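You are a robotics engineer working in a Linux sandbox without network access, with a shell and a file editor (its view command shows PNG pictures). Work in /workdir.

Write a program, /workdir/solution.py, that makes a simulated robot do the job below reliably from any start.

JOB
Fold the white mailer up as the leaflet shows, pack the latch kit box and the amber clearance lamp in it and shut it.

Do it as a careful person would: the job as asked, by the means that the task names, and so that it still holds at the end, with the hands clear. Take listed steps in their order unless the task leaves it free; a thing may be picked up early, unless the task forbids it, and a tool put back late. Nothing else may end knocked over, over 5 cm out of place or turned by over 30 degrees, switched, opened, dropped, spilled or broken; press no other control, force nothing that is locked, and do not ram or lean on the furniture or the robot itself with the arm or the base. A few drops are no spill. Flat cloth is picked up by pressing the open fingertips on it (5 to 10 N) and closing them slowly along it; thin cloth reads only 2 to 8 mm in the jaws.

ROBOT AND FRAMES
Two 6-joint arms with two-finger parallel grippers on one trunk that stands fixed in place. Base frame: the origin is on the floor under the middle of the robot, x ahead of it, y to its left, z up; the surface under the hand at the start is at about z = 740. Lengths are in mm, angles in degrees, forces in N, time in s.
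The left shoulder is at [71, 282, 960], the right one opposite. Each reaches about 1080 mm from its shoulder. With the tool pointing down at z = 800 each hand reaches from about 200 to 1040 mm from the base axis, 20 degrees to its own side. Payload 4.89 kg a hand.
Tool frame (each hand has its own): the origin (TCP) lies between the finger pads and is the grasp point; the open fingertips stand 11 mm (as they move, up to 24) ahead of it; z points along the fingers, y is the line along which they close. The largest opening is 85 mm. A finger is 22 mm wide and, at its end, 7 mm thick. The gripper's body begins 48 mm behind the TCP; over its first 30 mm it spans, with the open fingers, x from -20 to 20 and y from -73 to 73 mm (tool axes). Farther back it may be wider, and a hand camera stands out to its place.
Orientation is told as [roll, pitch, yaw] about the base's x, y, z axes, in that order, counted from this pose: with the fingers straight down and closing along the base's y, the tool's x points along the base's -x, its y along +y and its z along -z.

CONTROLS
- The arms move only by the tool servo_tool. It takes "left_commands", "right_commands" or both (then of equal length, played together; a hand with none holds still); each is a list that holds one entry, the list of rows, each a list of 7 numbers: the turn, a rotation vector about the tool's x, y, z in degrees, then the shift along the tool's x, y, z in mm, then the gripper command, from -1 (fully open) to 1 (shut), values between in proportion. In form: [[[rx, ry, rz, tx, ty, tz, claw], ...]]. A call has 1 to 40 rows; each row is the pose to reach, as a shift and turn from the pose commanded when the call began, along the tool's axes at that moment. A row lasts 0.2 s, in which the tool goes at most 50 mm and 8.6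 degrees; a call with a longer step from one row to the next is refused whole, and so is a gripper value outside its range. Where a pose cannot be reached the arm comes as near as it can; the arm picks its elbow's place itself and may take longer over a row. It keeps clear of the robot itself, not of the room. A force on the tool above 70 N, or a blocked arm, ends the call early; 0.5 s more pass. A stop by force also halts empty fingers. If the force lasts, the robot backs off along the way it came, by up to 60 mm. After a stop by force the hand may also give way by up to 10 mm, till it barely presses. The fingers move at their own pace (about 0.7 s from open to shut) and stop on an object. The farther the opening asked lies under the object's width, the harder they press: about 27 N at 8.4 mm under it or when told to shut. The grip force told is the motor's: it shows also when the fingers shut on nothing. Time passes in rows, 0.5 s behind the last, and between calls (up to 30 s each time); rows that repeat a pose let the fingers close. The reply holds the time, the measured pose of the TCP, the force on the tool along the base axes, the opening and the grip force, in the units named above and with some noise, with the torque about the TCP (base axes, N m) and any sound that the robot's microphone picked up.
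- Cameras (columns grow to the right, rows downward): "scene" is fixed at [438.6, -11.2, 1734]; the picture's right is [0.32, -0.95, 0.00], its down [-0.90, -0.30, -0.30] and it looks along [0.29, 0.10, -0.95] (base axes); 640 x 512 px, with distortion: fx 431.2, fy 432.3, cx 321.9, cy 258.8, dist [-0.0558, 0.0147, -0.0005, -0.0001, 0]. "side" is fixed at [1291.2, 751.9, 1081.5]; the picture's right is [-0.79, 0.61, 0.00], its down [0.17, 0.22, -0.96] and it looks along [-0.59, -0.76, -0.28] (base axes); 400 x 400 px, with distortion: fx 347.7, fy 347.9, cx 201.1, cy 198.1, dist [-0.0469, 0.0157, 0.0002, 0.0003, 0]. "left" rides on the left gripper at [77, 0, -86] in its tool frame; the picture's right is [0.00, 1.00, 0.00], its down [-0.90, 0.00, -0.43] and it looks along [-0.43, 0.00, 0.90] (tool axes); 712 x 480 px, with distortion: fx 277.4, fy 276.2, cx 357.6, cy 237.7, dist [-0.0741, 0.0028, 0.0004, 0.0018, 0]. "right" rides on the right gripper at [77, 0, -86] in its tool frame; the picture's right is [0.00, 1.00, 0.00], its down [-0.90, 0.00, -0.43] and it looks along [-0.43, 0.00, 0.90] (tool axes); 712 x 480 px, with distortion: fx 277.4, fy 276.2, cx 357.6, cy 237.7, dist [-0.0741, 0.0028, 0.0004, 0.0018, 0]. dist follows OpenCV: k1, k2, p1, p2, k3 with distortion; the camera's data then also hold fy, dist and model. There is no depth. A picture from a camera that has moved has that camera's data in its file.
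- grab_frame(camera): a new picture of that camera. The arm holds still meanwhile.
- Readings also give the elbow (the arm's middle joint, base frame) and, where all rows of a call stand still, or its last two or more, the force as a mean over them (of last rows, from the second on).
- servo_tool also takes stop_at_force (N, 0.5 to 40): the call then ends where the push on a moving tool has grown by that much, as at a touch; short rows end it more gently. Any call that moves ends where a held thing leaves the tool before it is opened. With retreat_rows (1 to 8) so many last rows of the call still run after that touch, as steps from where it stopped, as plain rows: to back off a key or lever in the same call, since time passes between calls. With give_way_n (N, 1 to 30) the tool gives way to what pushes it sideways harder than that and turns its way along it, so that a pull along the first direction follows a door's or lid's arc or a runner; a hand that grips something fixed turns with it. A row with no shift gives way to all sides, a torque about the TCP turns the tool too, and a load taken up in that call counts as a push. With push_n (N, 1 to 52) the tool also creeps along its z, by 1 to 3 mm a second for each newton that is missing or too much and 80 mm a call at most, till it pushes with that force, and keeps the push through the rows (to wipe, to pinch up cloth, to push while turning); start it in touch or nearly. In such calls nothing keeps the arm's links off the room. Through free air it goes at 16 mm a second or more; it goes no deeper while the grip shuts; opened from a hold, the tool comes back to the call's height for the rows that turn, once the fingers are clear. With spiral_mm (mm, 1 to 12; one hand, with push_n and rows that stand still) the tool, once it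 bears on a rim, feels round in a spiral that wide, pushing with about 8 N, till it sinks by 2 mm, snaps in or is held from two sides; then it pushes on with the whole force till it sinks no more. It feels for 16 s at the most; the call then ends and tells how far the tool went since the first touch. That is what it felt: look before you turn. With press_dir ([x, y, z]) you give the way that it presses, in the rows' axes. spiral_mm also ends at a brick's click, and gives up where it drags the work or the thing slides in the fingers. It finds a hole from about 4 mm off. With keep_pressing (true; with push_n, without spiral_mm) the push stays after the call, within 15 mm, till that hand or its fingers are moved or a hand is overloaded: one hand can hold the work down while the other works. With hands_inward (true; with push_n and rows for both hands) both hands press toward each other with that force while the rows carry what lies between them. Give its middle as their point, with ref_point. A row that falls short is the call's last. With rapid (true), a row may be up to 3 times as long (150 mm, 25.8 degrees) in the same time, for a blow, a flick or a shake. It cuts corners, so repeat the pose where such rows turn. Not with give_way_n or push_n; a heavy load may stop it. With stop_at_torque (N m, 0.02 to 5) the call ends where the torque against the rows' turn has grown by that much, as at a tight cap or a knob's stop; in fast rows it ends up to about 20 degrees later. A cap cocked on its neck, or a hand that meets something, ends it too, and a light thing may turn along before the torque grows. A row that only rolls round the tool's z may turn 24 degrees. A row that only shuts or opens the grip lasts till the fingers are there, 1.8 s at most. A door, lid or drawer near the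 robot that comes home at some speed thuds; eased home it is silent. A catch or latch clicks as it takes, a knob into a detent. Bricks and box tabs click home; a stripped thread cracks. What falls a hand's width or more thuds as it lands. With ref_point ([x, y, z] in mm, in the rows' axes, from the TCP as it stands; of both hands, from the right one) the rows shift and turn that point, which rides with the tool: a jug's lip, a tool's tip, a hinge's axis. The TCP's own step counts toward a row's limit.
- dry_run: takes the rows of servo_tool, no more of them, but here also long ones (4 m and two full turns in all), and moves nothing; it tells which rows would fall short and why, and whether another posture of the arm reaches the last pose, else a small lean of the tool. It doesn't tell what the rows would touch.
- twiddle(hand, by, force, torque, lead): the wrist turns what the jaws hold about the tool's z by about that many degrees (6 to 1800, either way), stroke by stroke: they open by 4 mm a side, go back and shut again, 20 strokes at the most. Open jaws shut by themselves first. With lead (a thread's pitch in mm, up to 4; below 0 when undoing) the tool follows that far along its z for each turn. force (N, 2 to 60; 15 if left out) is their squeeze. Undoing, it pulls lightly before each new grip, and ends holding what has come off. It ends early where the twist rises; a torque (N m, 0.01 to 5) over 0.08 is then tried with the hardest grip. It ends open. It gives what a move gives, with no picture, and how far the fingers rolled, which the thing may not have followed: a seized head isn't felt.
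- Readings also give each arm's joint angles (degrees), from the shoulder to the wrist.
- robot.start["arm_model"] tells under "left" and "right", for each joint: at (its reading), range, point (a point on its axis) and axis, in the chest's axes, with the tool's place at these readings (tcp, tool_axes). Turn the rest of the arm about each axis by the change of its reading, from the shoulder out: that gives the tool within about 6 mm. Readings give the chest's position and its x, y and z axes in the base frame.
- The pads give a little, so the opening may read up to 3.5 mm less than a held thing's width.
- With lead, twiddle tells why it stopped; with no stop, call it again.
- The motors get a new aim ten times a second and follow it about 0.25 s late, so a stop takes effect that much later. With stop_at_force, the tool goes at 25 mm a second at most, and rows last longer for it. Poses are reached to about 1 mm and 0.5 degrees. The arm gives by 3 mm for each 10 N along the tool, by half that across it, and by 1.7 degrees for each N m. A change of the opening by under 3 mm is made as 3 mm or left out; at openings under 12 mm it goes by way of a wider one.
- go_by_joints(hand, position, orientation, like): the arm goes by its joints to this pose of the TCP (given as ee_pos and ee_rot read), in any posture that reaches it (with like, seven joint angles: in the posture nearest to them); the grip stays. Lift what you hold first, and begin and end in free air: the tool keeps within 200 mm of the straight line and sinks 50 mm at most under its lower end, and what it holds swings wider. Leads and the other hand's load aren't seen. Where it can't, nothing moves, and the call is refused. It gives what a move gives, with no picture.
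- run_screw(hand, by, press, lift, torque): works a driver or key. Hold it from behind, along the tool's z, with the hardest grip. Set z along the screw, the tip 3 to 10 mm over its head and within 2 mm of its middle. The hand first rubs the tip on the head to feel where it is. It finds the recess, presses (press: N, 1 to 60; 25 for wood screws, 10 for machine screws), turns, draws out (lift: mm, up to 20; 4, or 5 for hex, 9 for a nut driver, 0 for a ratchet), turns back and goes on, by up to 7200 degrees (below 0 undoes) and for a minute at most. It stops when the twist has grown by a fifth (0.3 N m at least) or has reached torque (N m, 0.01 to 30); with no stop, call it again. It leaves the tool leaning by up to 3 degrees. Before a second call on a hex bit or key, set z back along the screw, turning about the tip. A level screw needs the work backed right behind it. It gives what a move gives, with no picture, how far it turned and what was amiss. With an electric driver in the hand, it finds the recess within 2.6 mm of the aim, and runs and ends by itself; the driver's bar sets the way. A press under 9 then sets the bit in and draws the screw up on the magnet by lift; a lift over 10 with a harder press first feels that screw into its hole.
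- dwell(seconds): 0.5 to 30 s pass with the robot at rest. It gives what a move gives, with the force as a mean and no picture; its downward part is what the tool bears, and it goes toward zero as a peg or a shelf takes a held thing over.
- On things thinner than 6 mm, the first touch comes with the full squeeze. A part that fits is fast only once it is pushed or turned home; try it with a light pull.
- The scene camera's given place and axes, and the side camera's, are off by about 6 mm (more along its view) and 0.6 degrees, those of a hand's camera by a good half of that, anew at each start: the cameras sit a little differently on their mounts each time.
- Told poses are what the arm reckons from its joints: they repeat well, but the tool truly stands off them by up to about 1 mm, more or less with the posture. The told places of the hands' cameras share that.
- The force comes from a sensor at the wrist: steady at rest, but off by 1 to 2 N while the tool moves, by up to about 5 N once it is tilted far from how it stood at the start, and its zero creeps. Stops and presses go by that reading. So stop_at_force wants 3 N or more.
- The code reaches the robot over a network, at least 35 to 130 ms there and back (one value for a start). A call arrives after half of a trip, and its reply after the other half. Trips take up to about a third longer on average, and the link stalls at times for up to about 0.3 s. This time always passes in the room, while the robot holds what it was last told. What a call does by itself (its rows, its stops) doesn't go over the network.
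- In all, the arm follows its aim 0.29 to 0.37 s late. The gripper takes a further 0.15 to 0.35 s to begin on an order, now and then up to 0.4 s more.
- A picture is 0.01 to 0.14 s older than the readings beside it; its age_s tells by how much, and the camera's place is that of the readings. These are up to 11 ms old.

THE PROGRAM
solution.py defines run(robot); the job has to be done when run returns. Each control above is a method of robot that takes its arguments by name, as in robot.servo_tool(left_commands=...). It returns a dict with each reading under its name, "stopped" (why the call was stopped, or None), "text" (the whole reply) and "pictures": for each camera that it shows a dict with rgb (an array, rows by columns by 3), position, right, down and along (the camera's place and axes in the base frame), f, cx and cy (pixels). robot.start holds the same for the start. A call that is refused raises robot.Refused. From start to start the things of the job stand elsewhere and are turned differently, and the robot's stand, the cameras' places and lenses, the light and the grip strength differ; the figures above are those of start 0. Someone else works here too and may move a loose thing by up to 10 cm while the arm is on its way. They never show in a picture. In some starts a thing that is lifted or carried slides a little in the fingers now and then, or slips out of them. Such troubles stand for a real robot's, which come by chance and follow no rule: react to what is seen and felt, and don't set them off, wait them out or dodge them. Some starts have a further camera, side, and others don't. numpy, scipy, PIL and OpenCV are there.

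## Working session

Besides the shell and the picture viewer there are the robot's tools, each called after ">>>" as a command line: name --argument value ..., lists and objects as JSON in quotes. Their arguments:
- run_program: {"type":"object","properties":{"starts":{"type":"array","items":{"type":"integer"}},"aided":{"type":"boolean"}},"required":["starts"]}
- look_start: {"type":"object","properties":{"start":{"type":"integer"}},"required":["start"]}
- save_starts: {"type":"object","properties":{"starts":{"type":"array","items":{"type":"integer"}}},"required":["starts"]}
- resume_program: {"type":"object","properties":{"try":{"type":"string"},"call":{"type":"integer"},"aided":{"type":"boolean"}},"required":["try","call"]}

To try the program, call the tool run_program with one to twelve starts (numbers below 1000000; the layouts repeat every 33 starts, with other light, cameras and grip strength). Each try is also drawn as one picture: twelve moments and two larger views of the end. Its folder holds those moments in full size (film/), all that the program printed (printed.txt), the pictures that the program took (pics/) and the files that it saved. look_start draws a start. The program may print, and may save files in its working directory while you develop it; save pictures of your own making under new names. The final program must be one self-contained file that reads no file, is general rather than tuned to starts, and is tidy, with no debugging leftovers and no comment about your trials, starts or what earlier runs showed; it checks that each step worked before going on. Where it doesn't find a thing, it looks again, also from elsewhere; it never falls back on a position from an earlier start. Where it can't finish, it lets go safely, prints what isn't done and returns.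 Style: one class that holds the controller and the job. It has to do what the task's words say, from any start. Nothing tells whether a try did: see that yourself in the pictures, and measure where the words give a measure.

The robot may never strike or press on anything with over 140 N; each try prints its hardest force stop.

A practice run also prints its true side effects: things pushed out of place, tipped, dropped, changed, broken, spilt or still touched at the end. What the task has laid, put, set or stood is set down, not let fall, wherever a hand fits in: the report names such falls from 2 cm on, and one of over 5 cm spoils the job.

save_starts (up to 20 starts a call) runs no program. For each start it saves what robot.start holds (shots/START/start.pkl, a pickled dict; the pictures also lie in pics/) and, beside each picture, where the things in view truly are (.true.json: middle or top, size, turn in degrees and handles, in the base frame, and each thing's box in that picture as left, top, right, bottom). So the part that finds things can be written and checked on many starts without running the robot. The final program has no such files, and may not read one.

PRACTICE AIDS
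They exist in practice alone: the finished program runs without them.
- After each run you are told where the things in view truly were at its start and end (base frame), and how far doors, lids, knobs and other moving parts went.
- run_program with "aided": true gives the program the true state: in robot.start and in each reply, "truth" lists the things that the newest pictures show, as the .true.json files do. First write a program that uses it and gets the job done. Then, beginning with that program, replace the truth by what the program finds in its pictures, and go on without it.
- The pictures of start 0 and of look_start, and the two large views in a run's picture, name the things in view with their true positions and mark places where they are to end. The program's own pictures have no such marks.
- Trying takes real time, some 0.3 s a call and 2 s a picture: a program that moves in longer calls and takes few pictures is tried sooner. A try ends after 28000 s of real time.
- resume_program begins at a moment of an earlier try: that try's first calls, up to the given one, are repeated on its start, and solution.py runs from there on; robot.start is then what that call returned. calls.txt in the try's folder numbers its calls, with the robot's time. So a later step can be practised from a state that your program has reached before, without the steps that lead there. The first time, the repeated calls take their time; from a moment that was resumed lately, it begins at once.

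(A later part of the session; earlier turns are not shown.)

View /workdir/v/a.png

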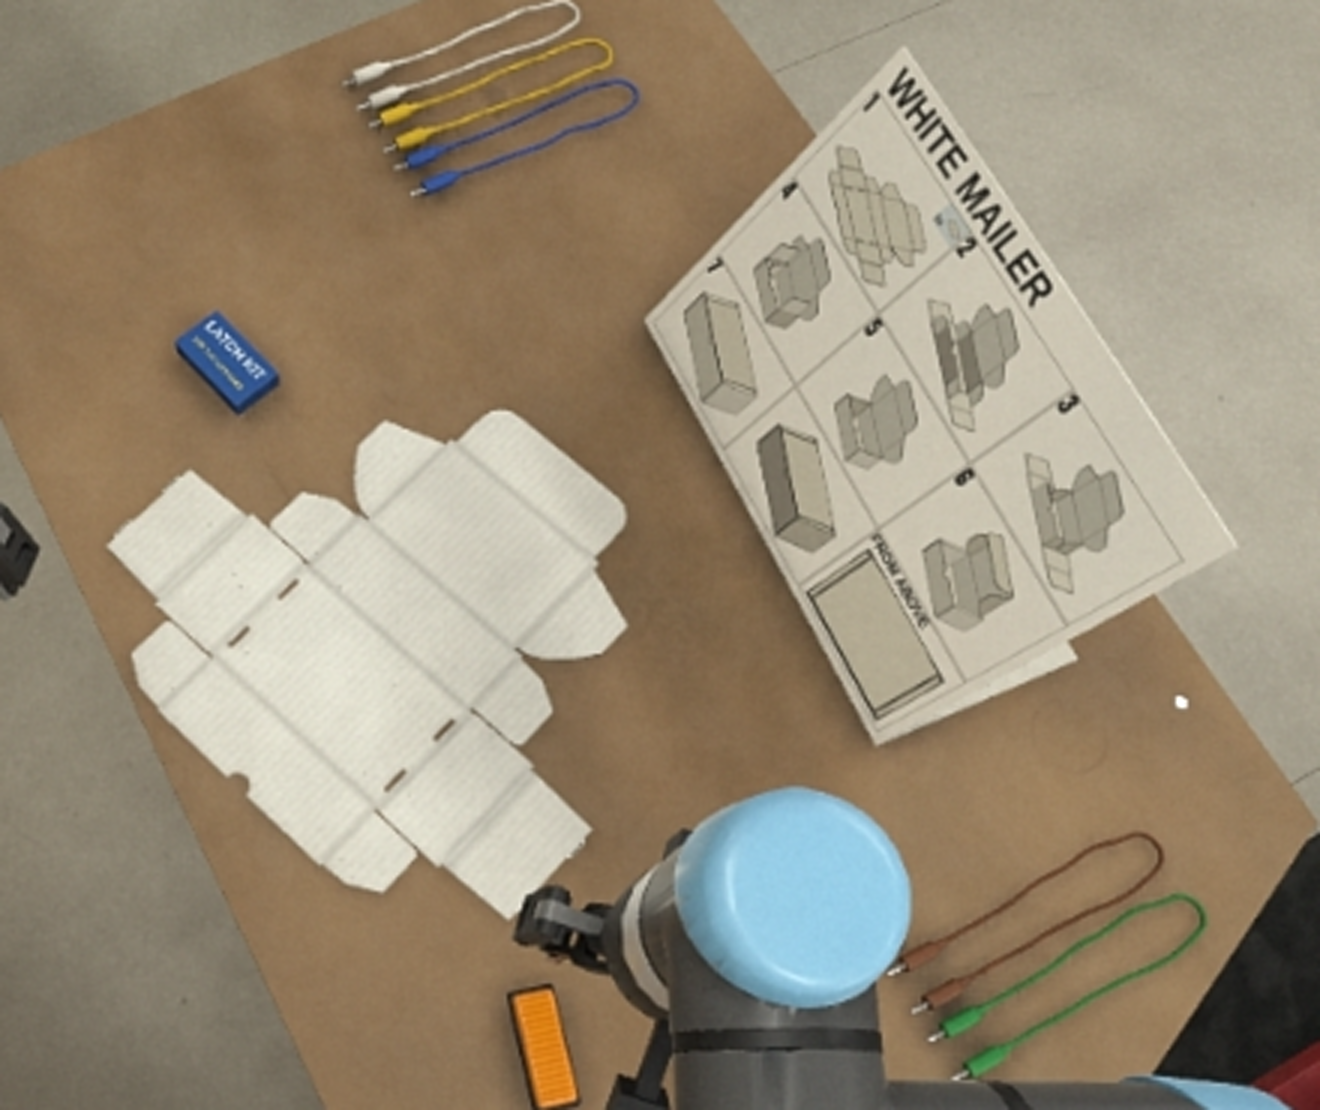

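View /workdir/v/all0.png

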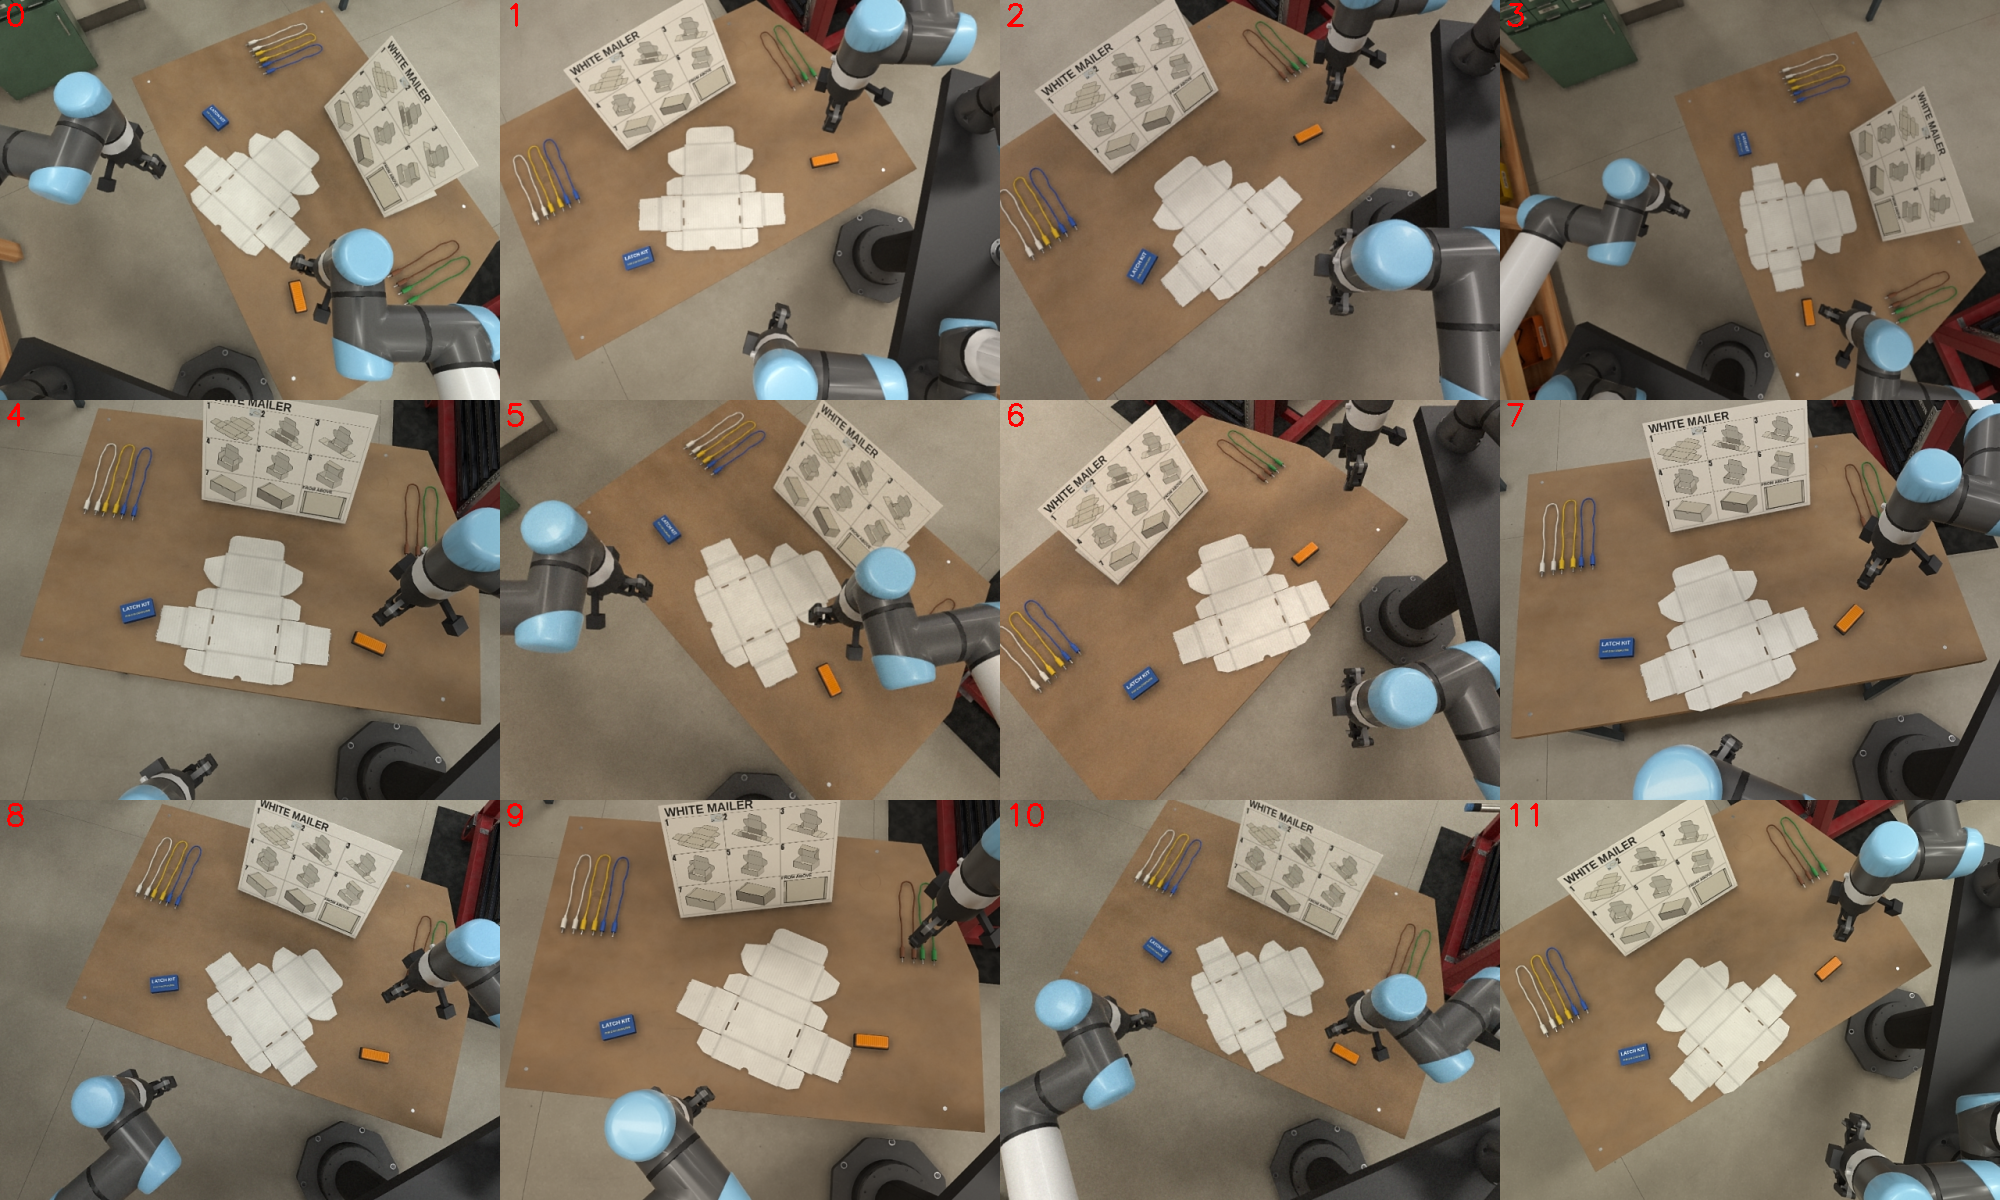

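View /workdir/v/all1.png

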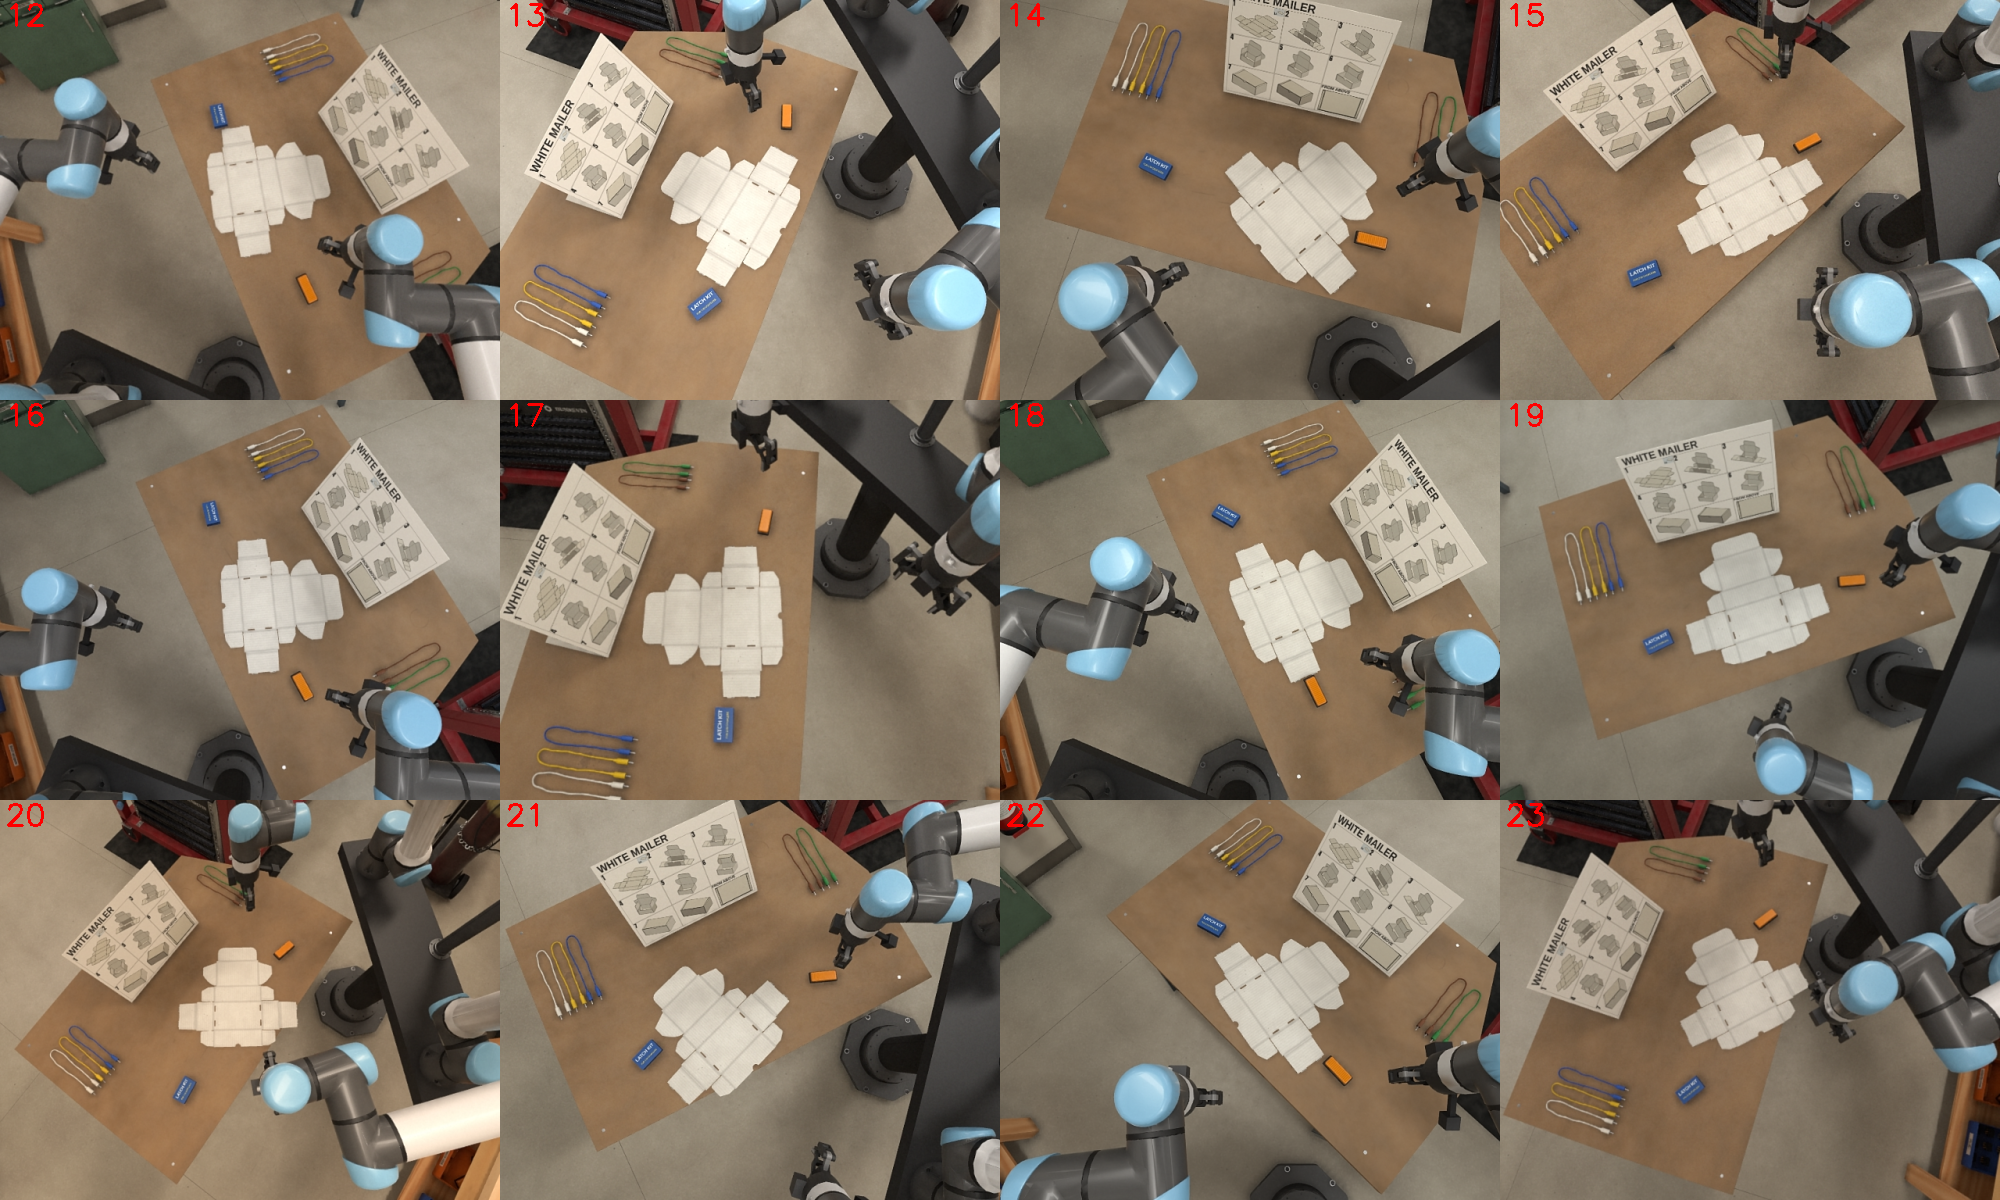

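View /workdir/v/all2.png

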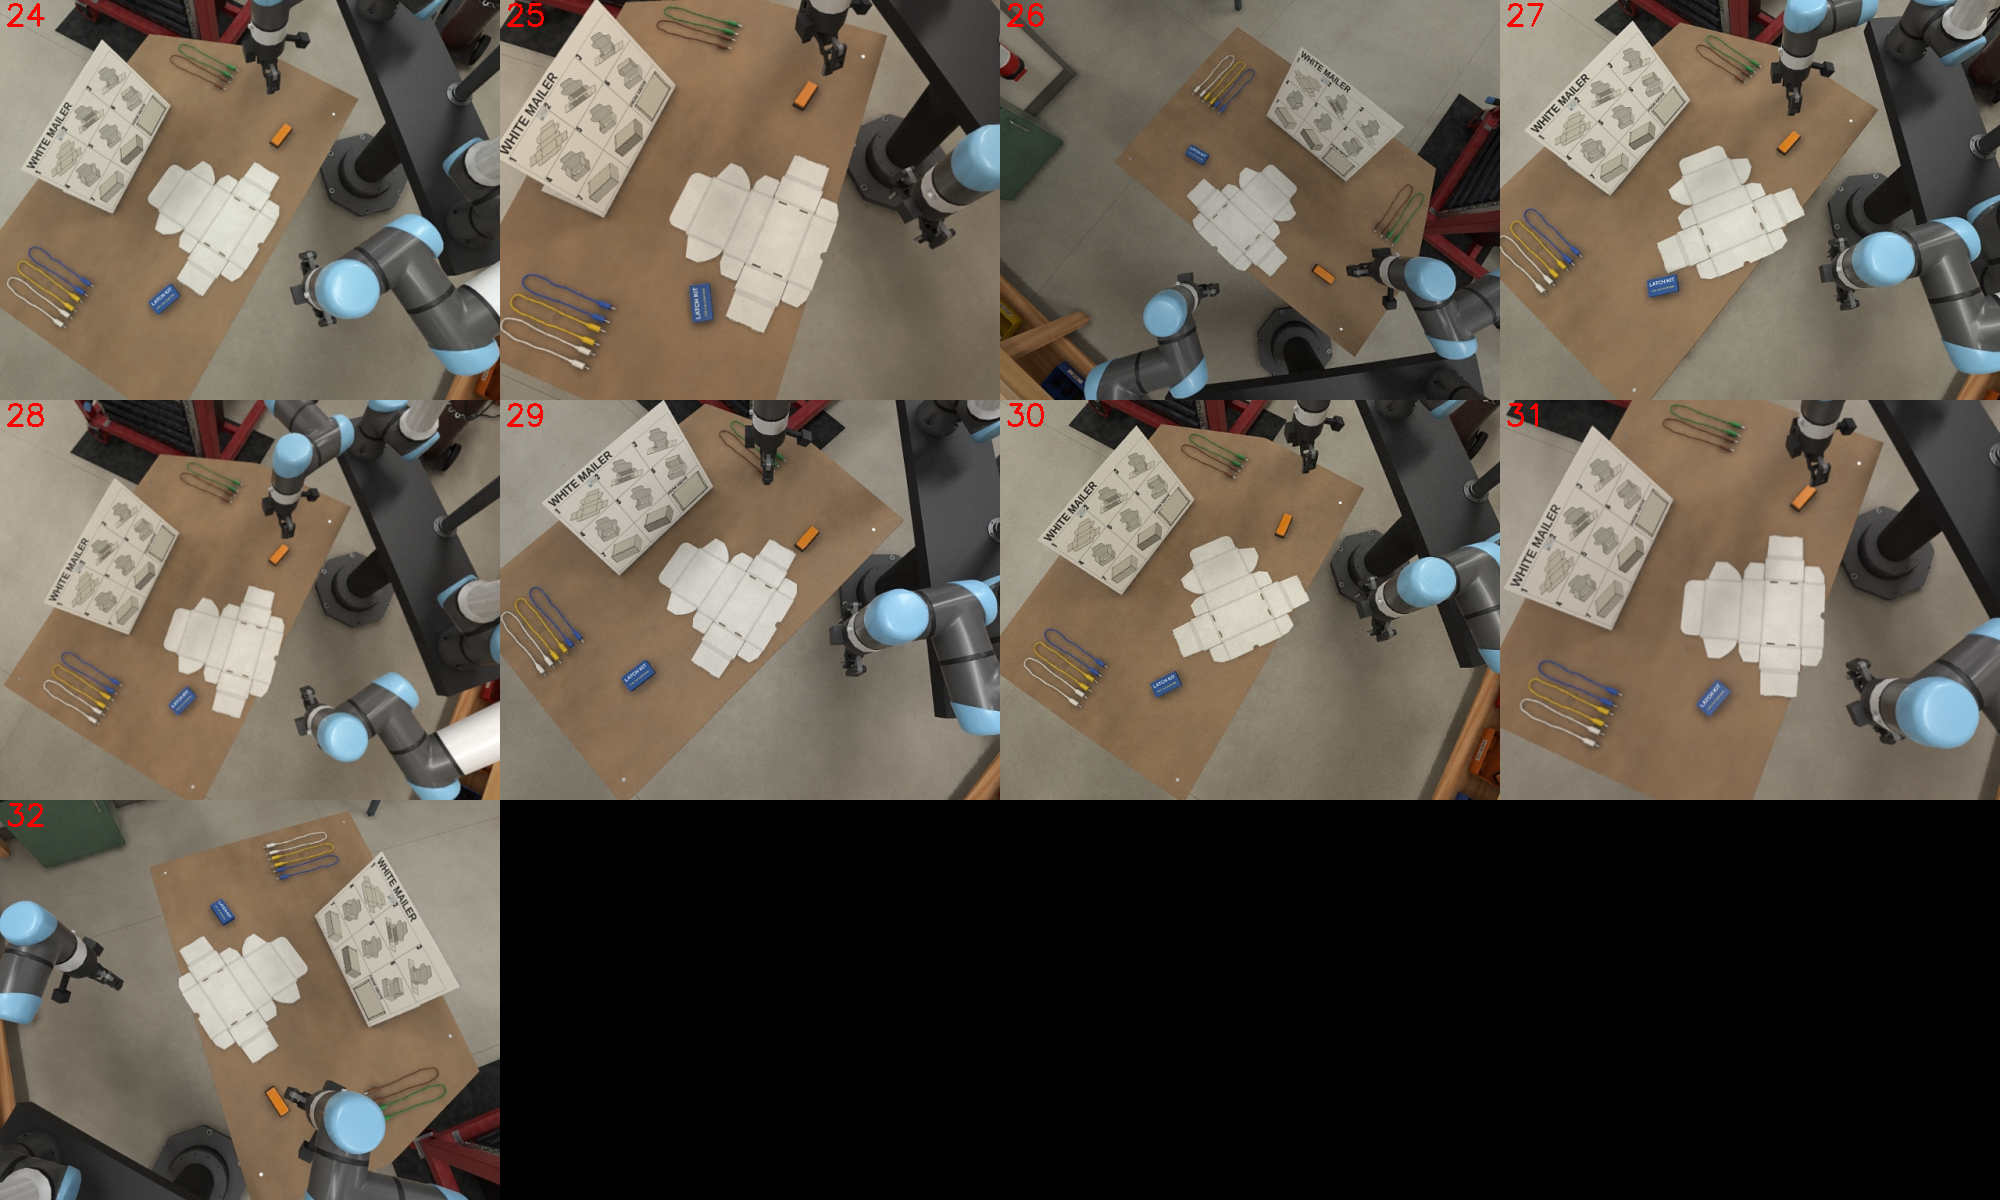

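```bash
cd /workdir; python3 -c "
import json,pickle,glob
names=set()
for i in range(33):
    T={}
    for f in glob.glob(f'shots/{i}/pics/*.true.json'):
        for t in json.load(open(f))['things']: T[t['name']]=t; names.add(t['name'])
    s=pickle.load(open(f'shots/{i}/start.pkl','rb'))
    g=lambda n:(T[n]['centre'],T[n]['yaw']) if n in T else None
    print(i,g('white mailer'),T['white mailer']['size'],g('latch kit box'),g('amber clearance lamp'),s['left_ee_pos'],s['right_ee_pos'],list(s['pictures'])[3:], s['pictures']['scene']['position'])
print(names)
"
```

```text
0 ([728.0, 112.0, 741.0], -115.0) [186.0, 108.0, 3.0] ([972.0, 298.0, 749.0], -121.0) ([506.0, -120.0, 749.0], -150.0) [644.5, 334.0, 1021.1] [545.2, -130.0, 998.9] ['side'] [ 438.6  -11.2 1734. ]
1 ([785.0, 111.0, 741.0], -161.0) [186.0, 108.0, 3.0] ([954.0, 309.0, 749.0], -145.0) ([488.0, -145.0, 749.0], -152.0) [542.1, 364.9, 1058.2] [541.5, -145.3, 1073.7] ['side'] [ 618.9  244.1 1784.8]
2 ([745.0, 240.0, 741.0], -131.0) [186.0, 108.0, 3.0] ([983.0, 348.0, 749.0], -110.0) ([561.0, -103.0, 749.0], -145.0) [526.4, 335.1, 1053.6] [549.1, -112.0, 1000.6] ['side'] [ 676.7  401.4 1716.4]
3 ([728.0, 81.0, 741.0], -146.0) [186.0, 108.0, 3.0] ([957.0, 312.0, 749.0], -142.0) ([496.0, -129.0, 749.0], -150.0) [619.6, 379.8, 1004.7] [535.9, -164.5, 986.3] ['side'] [ 574.3   99.6 1813.6]
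4 ([736.0, 211.0, 741.0], -135.0) [186.0, 108.0, 3.0] ([953.0, 398.0, 749.0], -111.0) ([521.0, -38.0, 749.0], -151.0) [545.0, 485.4, 1007.7] [560.2, -22.4, 1047.1] ['side'] [ 572.7  329.9 1744. ]
5 ([750.0, 62.0, 741.0], -152.0) [186.0, 108.0, 3.0] ([987.0, 317.0, 749.0], -139.0) ([558.0, -171.0, 749.0], -153.0) [673.8, 309.6, 1043.6] [649.9, -145.6, 996.6] ['side'] [ 448.9   38.6 1751.5]
6 ([778.0, 186.0, 741.0], -161.0) [186.0, 108.0, 3.0] ([1086.0, 353.0, 749.0], -144.0) ([609.0, -19.0, 749.0], -142.0) [590.5, 446.2, 984.1] [556.8, -63.4, 1075.3] ['side'] [ 786.1  467.4 1735.3]
7 ([740.0, 164.0, 741.0], -124.0) [186.0, 108.0, 3.0] ([979.0, 327.0, 749.0], -140.0) ([540.0, -88.0, 749.0], -98.0) [577.2, 411.2, 1073.1] [551.8, -95.9, 1009.5] ['side'] [ 546.1  358.9 1726. ]
8 ([747.0, 109.0, 741.0], -170.0) [186.0, 108.0, 3.0] ([968.0, 330.0, 749.0], -109.0) ([487.0, -147.0, 749.0], -128.0) [656.1, 440.0, 975.9] [610.8, -194.7, 1018.2] ['side'] [ 570.2  214.5 1800.6]
9 ([738.0, 49.0, 741.0], -154.0) [186.0, 108.0, 3.0] ([977.0, 331.0, 749.0], -115.0) ([537.0, -142.0, 749.0], -135.0) [668.1, 308.9, 1042.5] [637.7, -271.8, 1076.8] ['side'] [ 589.3  209.9 1805. ]
10 ([760.0, 108.0, 741.0], -175.0) [186.0, 108.0, 3.0] ([1018.0, 298.0, 749.0], -148.0) ([487.0, -140.0, 749.0], -141.0) [713.3, 378.8, 1024.1] [548.9, -113.7, 980.3] ['side'] [ 505.2  151.7 1772.2]
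11 ([743.0, 230.0, 741.0], -121.0) [186.0, 108.0, 3.0] ([1018.0, 354.0, 749.0], -152.0) ([510.0, -43.0, 749.0], -125.0) [453.9, 398.0, 1058.8] [552.8, -93.0, 1028.0] ['side'] [ 688.1  251.6 1785.9]
12 ([772.0, 226.0, 741.0], -150.0) [186.0, 108.0, 3.0] ([985.0, 411.0, 749.0], -145.0) ([537.0, -71.0, 749.0], -135.0) [655.9, 468.1, 1008.5] [623.0, -92.6, 995.9] ['side'] [ 475.    82.1 1742.8]
13 ([732.0, 116.0, 741.0], -142.0) [186.0, 108.0, 3.0] ([948.0, 314.0, 749.0], -164.0) ([497.0, -133.0, 749.0], -115.0) [606.7, 440.9, 1051.3] [646.1, -115.7, 989.9] ['side'] [ 822.1  349.9 1751. ]
14 ([686.0, 39.0, 741.0], -169.0) [186.0, 108.0, 3.0] ([1010.0, 292.0, 749.0], -147.0) ([524.0, -128.0, 749.0], -134.0) [675.0, 369.5, 1061.7] [599.4, -213.8, 999.1] ['side'] [ 602.9  199.7 1776.6]
15 ([687.0, 87.0, 741.0], -149.0) [186.0, 108.0, 3.0] ([980.0, 306.0, 749.0], -155.0) ([518.0, -124.0, 749.0], -149.0) [549.5, 387.7, 1067.9] [619.8, -208.9, 1021.3] ['side'] [ 673.1  398.  1718.9]
16 ([748.0, 136.0, 741.0], -156.0) [186.0, 108.0, 3.0] ([1002.0, 395.0, 749.0], -148.0) ([539.0, -81.0, 749.0], -133.0) [538.8, 430.2, 989.5] [535.6, -165.6, 992.5] ['side'] [ 523.1   73.8 1744.1]
17 ([779.0, 101.0, 741.0], -128.0) [186.0, 108.0, 3.0] ([996.0, 307.0, 749.0], -130.0) ([526.0, -97.0, 749.0], -139.0) [533.6, 365.2, 1065.8] [543.6, -138.2, 1014.1] ['side'] [ 951.9  362.3 1716.2]
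18 ([733.0, 120.0, 741.0], -138.0) [186.0, 108.0, 3.0] ([980.0, 383.0, 749.0], -102.0) ([537.0, -71.0, 749.0], -135.0) [577.1, 338.5, 1047.6] [623.7, -156.1, 1023.9] ['side'] [ 482.4  111.3 1746. ]
19 ([763.0, 84.0, 741.0], -136.0) [186.0, 108.0, 3.0] ([1010.0, 289.0, 749.0], -127.0) ([548.0, -160.0, 749.0], -149.0) [617.6, 314.6, 973.8] [541.2, -145.5, 1064.7] ['side'] [ 731.3  165.1 1785.9]
20 ([734.0, 103.0, 741.0], 171.0) [186.0, 108.0, 3.0] ([967.0, 336.0, 749.0], -128.0) ([505.0, -126.0, 749.0], -148.0) [670.4, 348.8, 1055.5] [635.1, -220.1, 1009.2] ['side'] [ 708.3  315.2 1784.6]
21 ([761.0, 198.0, 741.0], -116.0) [186.0, 108.0, 3.0] ([989.0, 316.0, 749.0], -115.0) ([538.0, -92.0, 749.0], -157.0) [488.0, 412.3, 1056.8] [548.3, -115.1, 993.2] ['side'] [ 687.4  213.7 1795.8]
22 ([793.0, 167.0, 741.0], -145.0) [186.0, 108.0, 3.0] ([1063.0, 346.0, 749.0], -121.0) ([589.0, -37.0, 749.0], -138.0) [506.6, 341.6, 1007.3] [545.3, -130.4, 1020.0] ['side'] [ 493.   210.2 1715.1]
23 ([720.0, 123.0, 741.0], 179.0) [186.0, 108.0, 3.0] ([1011.0, 291.0, 749.0], -169.0) ([512.0, -115.0, 749.0], -169.0) [589.4, 285.2, 1064.1] [534.4, -169.1, 1081.3] ['side'] [ 788.7  294.  1777.2]
24 ([776.0, 228.0, 741.0], -137.0) [186.0, 108.0, 3.0] ([1020.0, 395.0, 749.0], -154.0) ([533.0, -29.0, 749.0], -141.0) [633.4, 459.2, 1062.3] [591.4, -63.6, 1060.0] ['side'] [ 757.1  418.8 1795.7]
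25 ([760.0, 211.0, 741.0], -138.0) [186.0, 108.0, 3.0] ([999.0, 272.0, 749.0], -107.0) ([516.0, -120.0, 749.0], -147.0) [558.2, 317.5, 983.0] [556.9, -62.9, 1012.1] ['side'] [ 908.7  370.5 1713.2]
26 ([722.0, 247.0, 741.0], -140.0) [186.0, 108.0, 3.0] ([1024.0, 371.0, 749.0], -128.0) ([504.0, -62.0, 749.0], -133.0) [542.3, 372.9, 985.1] [546.4, -123.5, 1004.7] ['side'] [ 649.2  200.8 1785.9]
27 ([737.0, 161.0, 741.0], -163.0) [186.0, 108.0, 3.0] ([951.0, 308.0, 749.0], -173.0) ([523.0, -105.0, 749.0], -136.0) [509.8, 346.8, 975.7] [546.6, -122.8, 976.9] ['side'] [ 702.3  389.5 1731.7]
28 ([755.0, 202.0, 741.0], -123.0) [186.0, 108.0, 3.0] ([1004.0, 306.0, 749.0], -152.0) ([530.0, -93.0, 749.0], -147.0) [638.0, 429.3, 975.0] [551.7, -101.1, 1001.2] ['side'] [ 754.8  271.7 1791.2]
29 ([711.0, 226.0, 741.0], -122.0) [186.0, 108.0, 3.0] ([1018.0, 436.0, 749.0], -141.0) ([517.0, 9.0, 749.0], -130.0) [490.1, 373.9, 1015.2] [656.5, -74.9, 1005.1] ['side'] [ 697.6  478.3 1768.9]
30 ([808.0, 211.0, 741.0], -170.0) [186.0, 108.0, 3.0] ([1088.0, 366.0, 749.0], -167.0) ([590.0, -59.0, 749.0], -127.0) [511.4, 328.5, 994.0] [542.8, -141.6, 992.2] ['side'] [ 816.4  396.6 1754.1]
31 ([706.0, 163.0, 741.0], -117.0) [186.0, 108.0, 3.0] ([968.0, 301.0, 749.0], -153.0) ([507.0, -128.0, 749.0], -153.0) [680.1, 406.2, 1055.0] [551.4, -101.2, 982.2] ['side'] [ 854.9  287.4 1752.6]
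32 ([727.0, 160.0, 741.0], -120.0) [186.0, 108.0, 3.0] ([988.0, 311.0, 749.0], -121.0) ([503.0, -124.0, 749.0], -121.0) [579.4, 409.3, 1003.6] [532.4, -175.3, 1022.6] ['side'] [ 513.7  -32.7 1755.5]
{'white mailer', 'white mailer left lid wing', 'brown test lead', 'white mailer right outer wall', 'green bullet plug', 'white mailer right front ear', 'latch kit box', 'white mailer lid', 'white mailer right wall top', 'white mailer left front ear', 'white mailer inside', 'white mailer left outer wall', 'brown bullet plug', 'white mailer left wall top', 'white mailer right inner wall', 'white mailer right back ear', 'white mailer right lid wing', 'white mailer front wall', 'white mailer tuck flap', 'white mailer left back ear', 'white mailer left inner wall', 'amber clearance lamp', 'white mailer back wall'}
```

```bash
cd /workdir; cat > geo.py <<'E'
import numpy as np, cv2, pickle, json, glob
def cam_of(p):
    K=np.array([[p['f'],0,p['cx']],[0,p.get('fy',p['f']),p['cy']],[0,0,1.]])
    R=np.array([p['right'],p['down'],p['along']],float)
    return K,np.array(p.get('dist',[0]*5),float),R,np.array(p['position'],float)
def back(p,uv,z):
    K,d,R,c=cam_of(p)
    n=cv2.undistortPoints(np.array(uv,float).reshape(-1,1,2),K,d).reshape(-1,2)
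    r=np.c_[n,np.ones(len(n))]@R
    return c+r*((z-c[2])/r[:,2])[:,None]
def proj(p,P):
    K,d,R,c=cam_of(p)
    q=(np.array(P,float).reshape(-1,3)-c)@R.T
    return cv2.projectPoints(q,np.zeros(3),np.zeros(3),K,d)[0].reshape(-1,2)
def start(i): return pickle.load(open(f'/workdir/shots/{i}/start.pkl','rb'))
def truth(i):
    T={}
    for f in glob.glob(f'/workdir/shots/{i}/pics/*.true.json'):
        for t in json.load(open(f))['things']: T[t['name']]=t
    return T
E
python3 -c "
from geo import *
np.set_printoptions(precision=1,suppress=True)
p=start(0)['pictures']['scene']
print(back(p,[(415,137),(492,278),(171,99),(305,400),(412,5),(558,249)],740))
import collections
A=collections.defaultdict(list)
for i in range(33):
    T=truth(i); m=T['white mailer']; c=np.array(m['centre'])
    a=T['white mailer left inner wall']['centre'] if 'white mailer left inner wall' in T else None
    b=T['white mailer right inner wall']['centre'] if 'white mailer right inner wall' in T else None
    y=np.arctan2(b[1]-a[1],b[0]-a[0]) if a and b else np.radians(m['yaw'])
    R=np.array([[np.cos(y),np.sin(y),0],[-np.sin(y),np.cos(y),0],[0,0,1]])
    for n,t in T.items():
        if 'mailer ' in n:
            for k in ('centre','pivot','top'):
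                if k in t: A[n,k].append(R@(np.array(t[k])-c))
            if 'handles' in t: A[n,'h'].append(R@(np.array(t['handles'][0])-c))
            if 'axis' in t: A[n,'axis'].append(R@np.array(t['axis'])); A[n,'so'].append(t['shut_open']+[t['now']])
for k in sorted(A): print(k,len(A[k]),np.mean(A[k],0),np.std(A[k],0))
"
```

```text
[[1140.2  -39.1  740. ]
 [ 821.7 -314.5  740. ]
 [1045.7  634.6  740. ]
 [ 417.1   20.9  740. ]
 [1591.7   85.3  740. ]
 [ 947.2 -457.4  740. ]]
('white mailer back wall', 'axis') 9 [ 1. -0.  0.] [0. 0. 0.]
('white mailer back wall', 'centre') 9 [ 0.3 85.8  0. ] [0.5 0.4 0. ]
('white mailer back wall', 'pivot') 9 [ 0.1 53.9  0. ] [0.3 0.4 0. ]
('white mailer back wall', 'so') 9 [90.  0.  0.] [0. 0. 0.]
('white mailer front wall', 'axis') 30 [-1. -0.  0.] [0. 0. 0.]
('white mailer front wall', 'centre') 30 [  0.2 -85.2   0. ] [0.6 0.4 0. ]
('white mailer front wall', 'pivot') 30 [  0.2 -53.9   0. ] [0.4 0.4 0. ]
('white mailer front wall', 'so') 30 [90.  0.  0.] [0. 0. 0.]
('white mailer inside', 'top') 33 [0.  4.1 2. ] [0.4 0.4 0. ]
('white mailer left back ear', 'axis') 1 [0. 1. 0.] [0. 0. 0.]
('white mailer left back ear', 'centre') 1 [-113.    83.9    0. ] [0. 0. 0.]
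('white mailer left back ear', 'h') 1 [-131.9   80.     0. ] [0. 0. 0.]
('white mailer left back ear', 'pivot') 1 [-89.4  86.2   0. ] [0. 0. 0.]
('white mailer left back ear', 'so') 1 [90.  0.  0.] [0. 0. 0.]
('white mailer left front ear', 'axis') 25 [-0.  1.  0.] [0. 0. 0.]
('white mailer left front ear', 'centre') 25 [-113.6  -84.3    0. ] [0.6 0.5 0. ]
('white mailer left front ear', 'h') 25 [-131.6  -80.4    0. ] [0.6 0.7 0. ]
('white mailer left front ear', 'pivot') 25 [-89.6 -86.4   0. ] [0.5 0.6 0. ]
('white mailer left front ear', 'so') 25 [90.  0.  0.] [0. 0. 0.]
('white mailer left inner wall', 'axis') 5 [-0.  1.  0.] [0. 0. 0.]
('white mailer left inner wall', 'centre') 5 [-194.2    0.1    0. ] [0.3 0.3 0. ]
('white mailer left inner wall', 'h') 5 [-217.3    0.     0. ] [0.3 0.4 0. ]
('white mailer left inner wall', 'pivot') 5 [-163.4    0.1    0. ] [0.3 0.3 0. ]
('white mailer left inner wall', 'so') 5 [90.  0.  0.] [0. 0. 0.]
('white mailer left lid wing', 'axis') 1 [0. 1. 0.] [0. 0. 0.]
('white mailer left lid wing', 'centre') 1 [-104.   170.8    0. ] [0. 0. 0.]
('white mailer left lid wing', 'h') 1 [-126.9  181.4    0. ] [0. 0. 0.]
('white mailer left lid wing', 'pivot') 1 [-80.3 168.5   0. ] [0. 0. 0.]
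('white mailer left lid wing', 'so') 1 [90.  0.  0.] [0. 0. 0.]
('white mailer left outer wall', 'axis') 11 [0. 1. 0.] [0. 0. 0.]
('white mailer left outer wall', 'centre') 11 [-125.1   -0.1    0. ] [0.4 0.6 0. ]
('white mailer left outer wall', 'pivot') 11 [-93.4  -0.1   0. ] [0.4 0.6 0. ]
('white mailer left outer wall', 'so') 11 [90.  0.  0.] [0. 0. 0.]
('white mailer left wall top', 'axis') 6 [0. 1. 0.] [0. 0. 0.]
('white mailer left wall top', 'centre') 6 [-160.     0.2    0. ] [0.4 0.7 0. ]
('white mailer left wall top', 'pivot') 6 [-156.4    0.1    0. ] [0.3 0.4 0. ]
('white mailer left wall top', 'so') 6 [90.  0.  0.] [0. 0. 0.]
('white mailer lid', 'axis') 10 [1. 0. 0.] [0. 0. 0.]
('white mailer lid', 'centre') 10 [  0.  169.5   0. ] [0.9 0.4 0. ]
('white mailer lid', 'pivot') 10 [ -0.1 116.9   0. ] [0.8 0.4 0. ]
('white mailer lid', 'so') 10 [90.  0.  0.] [0. 0. 0.]
('white mailer right back ear', 'axis') 31 [ 0. -1.  0.] [0. 0. 0.]
('white mailer right back ear', 'centre') 31 [113.7  84.2   0. ] [0.7 0.6 0. ]
('white mailer right back ear', 'h') 31 [131.9  80.4   0. ] [0.6 0.8 0. ]
('white mailer right back ear', 'pivot') 31 [90.  86.4  0. ] [0.6 0.5 0. ]
('white mailer right back ear', 'so') 31 [90.  0.  0.] [0. 0. 0.]
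('white mailer right front ear', 'axis') 30 [ 0. -1.  0.] [0. 0. 0.]
('white mailer right front ear', 'centre') 30 [113.9 -83.9   0. ] [0.4 0.7 0. ]
('white mailer right front ear', 'h') 30 [131.9 -80.    0. ] [0.5 0.8 0. ]
('white mailer right front ear', 'pivot') 30 [ 90.  -86.1   0. ] [0.4 0.5 0. ]
('white mailer right front ear', 'so') 30 [90.  0.  0.] [0. 0. 0.]
('white mailer right inner wall', 'axis') 30 [ 0. -1.  0.] [0. 0. 0.]
('white mailer right inner wall', 'centre') 30 [194.1   0.2   0. ] [0.4 1.  0. ]
('white mailer right inner wall', 'h') 30 [217.4   0.2   0. ] [0.4 1.1 0. ]
('white mailer right inner wall', 'pivot') 30 [163.2   0.2   0. ] [0.3 0.9 0. ]
('white mailer right inner wall', 'so') 30 [90.  0.  0.] [0. 0. 0.]
('white mailer right lid wing', 'axis') 29 [ 0. -1.  0.] [0. 0. 0.]
('white mailer right lid wing', 'centre') 29 [105.2 169.8   0. ] [1.1 0.6 0. ]
('white mailer right lid wing', 'h') 29 [127.9 180.2   0. ] [1.1 0.7 0. ]
('white mailer right lid wing', 'pivot') 29 [ 81.9 168.    0. ] [1.  0.5 0. ]
('white mailer right lid wing', 'so') 29 [90.  0.  0.] [0. 0. 0.]
('white mailer right outer wall', 'axis') 30 [ 0. -1.  0.] [0. 0. 0.]
('white mailer right outer wall', 'centre') 30 [125.1   0.1   0. ] [0.5 0.7 0. ]
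('white mailer right outer wall', 'pivot') 30 [93.4  0.1  0. ] [0.4 0.6 0. ]
('white mailer right outer wall', 'so') 30 [90.  0.  0.] [0. 0. 0.]
('white mailer right wall top', 'axis') 30 [ 0. -1.  0.] [0. 0. 0.]
('white mailer right wall top', 'centre') 30 [160.    0.2   0. ] [0.5 0.8 0. ]
('white mailer right wall top', 'pivot') 30 [156.3   0.2   0. ] [0.5 0.8 0. ]
('white mailer right wall top', 'so') 30 [90.  0.  0.] [0. 0. 0.]
('white mailer tuck flap', 'axis') 11 [1. 0. 0.] [0. 0. 0.]
('white mailer tuck flap', 'centre') 11 [ -0.3 249.6   0. ] [1.5 0.5 0. ]
('white mailer tuck flap', 'h') 11 [ -0.1 269.5   0. ] [1.4 0.5 0. ]
('white mailer tuck flap', 'pivot') 11 [ -0.3 221.4   0. ] [1.2 0.4 0. ]
('white mailer tuck flap', 'so') 11 [90.  0.  0.] [0. 0. 0.]
```

```bash
cd /workdir; cat > base.py <<'E'
import numpy as np, cv2, os, json, pickle
from scipy.spatial.transform import Rotation as Rot
np.set_printoptions(precision=1, suppress=True, linewidth=200)
R0 = np.diag([-1., 1., -1.])
def unit(v):
    v = np.array(v, float); return v / np.linalg.norm(v)
def rot(axis, deg):
    return Rot.from_rotvec(unit(axis) * np.radians(deg)).as_matrix()
def frame(z, y):
    z = unit(z); y = np.array(y, float); y = unit(y - z * (y @ z))
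    return np.column_stack([np.cross(y, z), y, z])
class Base:
    def __init__(s, robot):
        s.robot = robot; s.last = robot.start
        s.cmd = {h: s.meas(h) for h in ('left', 'right')}
        s.claw = {h: 1 - 2 * min(85, s.last[h + '_finger_gap']) / 85 for h in ('left', 'right')}
    def meas(s, h):
        return np.array(s.last[h + '_ee_pos'], float), Rot.from_euler('xyz', s.last[h + '_ee_rot'], degrees=True).as_matrix() @ R0
    def play(s, paths, v=40., w=7., hold=0, **kw):
        """paths: {hand: [(p,R,gap),...]} equal length"""
        hands = list(paths); n = len(paths[hands[0]])
        cur = {h: s.cmd[h] + (s.claw[h],) for h in hands}
        rows = {h: [] for h in hands}
        for i in range(n):
            k = 1; tgt = {}
            for h in hands:
                p, R, g = paths[h][i]
                p = cur[h][0] if p is None else np.array(p, float); R = cur[h][1] if R is None else R
                c = cur[h][2] if g is None else float(np.clip(1 - 2 * g / 85, -1, 1))
                rv = Rot.from_matrix(cur[h][1].T @ R).as_rotvec()
                k = max(k, int(np.ceil(np.linalg.norm(p - cur[h][0]) / v)), int(np.ceil(np.degrees(np.linalg.norm(rv)) / w)))
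                tgt[h] = p, R, c, rv
            for h in hands:
                p, R, c, rv = tgt[h]
                for j in range(1, k + 1):
                    rows[h].append((cur[h][0] + (p - cur[h][0]) * j / k, cur[h][1] @ Rot.from_rotvec(rv * j / k).as_matrix(), c))
                cur[h] = p, R, c
        for h in hands: rows[h] += [rows[h][-1]] * hold
        for a in range(0, len(rows[hands[0]]), 40):
            args = {}
            for h in hands:
                p0, Ra = s.cmd[h]
                args[h + '_commands'] = [[[*map(float, Rot.from_matrix(Ra.T @ R).as_rotvec(degrees=True)), *map(float, Ra.T @ (p - p0)), c] for p, R, c in rows[h][a:a + 40]]]
            s.last = s.robot.servo_tool(**args, **kw)
            for h in hands:
                p, R, c = rows[h][a:a + 40][-1]
                s.claw[h] = c
                s.cmd[h] = s.meas(h) if s.last['stopped'] or 'push_n' in kw else (p, R)
            if s.last['stopped']: break
        return s.last
    def go(s, h, p=None, R=None, gap=None, **kw):
        return s.play({h: [(p, R, gap)]}, **kw)
    def pic(s, cam):
        r = s.robot.grab_frame(camera=cam)
        s.truth = r.get('truth')
        return r['pictures'][cam]
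E
cat > exp.py <<'E'
def run(robot):
    s = Base(robot)
    print(os.getcwd(), os.listdir('.'))
    print([k for k in robot.start], dir(robot))
    c = np.array([728,112,740.]); ex = rot([0,0,1],-115)[:,0]; ey = rot([0,0,1],-115)[:,1]
    n = unit([0.654,-0.756,0])
    # leaflet
    mid = np.array([1010,-215,840.])
    look = unit(n*1+np.array([0,0,-0.7]))
    right = np.cross(look,[0,0,1]); 
    cam = np.array([-0.43,0,0.9]); 
    y = -unit(right)*-1
    Rc = np.column_stack([np.cross(y,look), y, look])
    R = Rc @ rot([0,1,0],25.5)
    R = frame(unit(n*1+np.array([0,0,-2.2])), rot([0,0,1],90)@n)
    for d in (330,260):
        p = mid - (R@cam)*d - R@np.array([77,0,-86])
        r = s.go('right',p,R); print(p, r['text'])
        s.pic('right')
    s.go('right',[560,-250,1050],R0)
    R = rot([0,0,1],-25)@rot([0,1,0],25.5)@R0
    for (a,b,h) in [(0,70,330),(0,0,200),(120,0,170),(0,190,170)]:
        p = c+ex*a+ey*b+[0,0,h]- R@np.array([77,0,-86])
        r = s.go('left',p,R); print(p, r['stopped'], s.meas('left')[0]-p)
        s.pic('left')
    print(s.truth)
    print(r['text'])
E
cat base.py exp.py > solution.py
```

```text
(no output)
```

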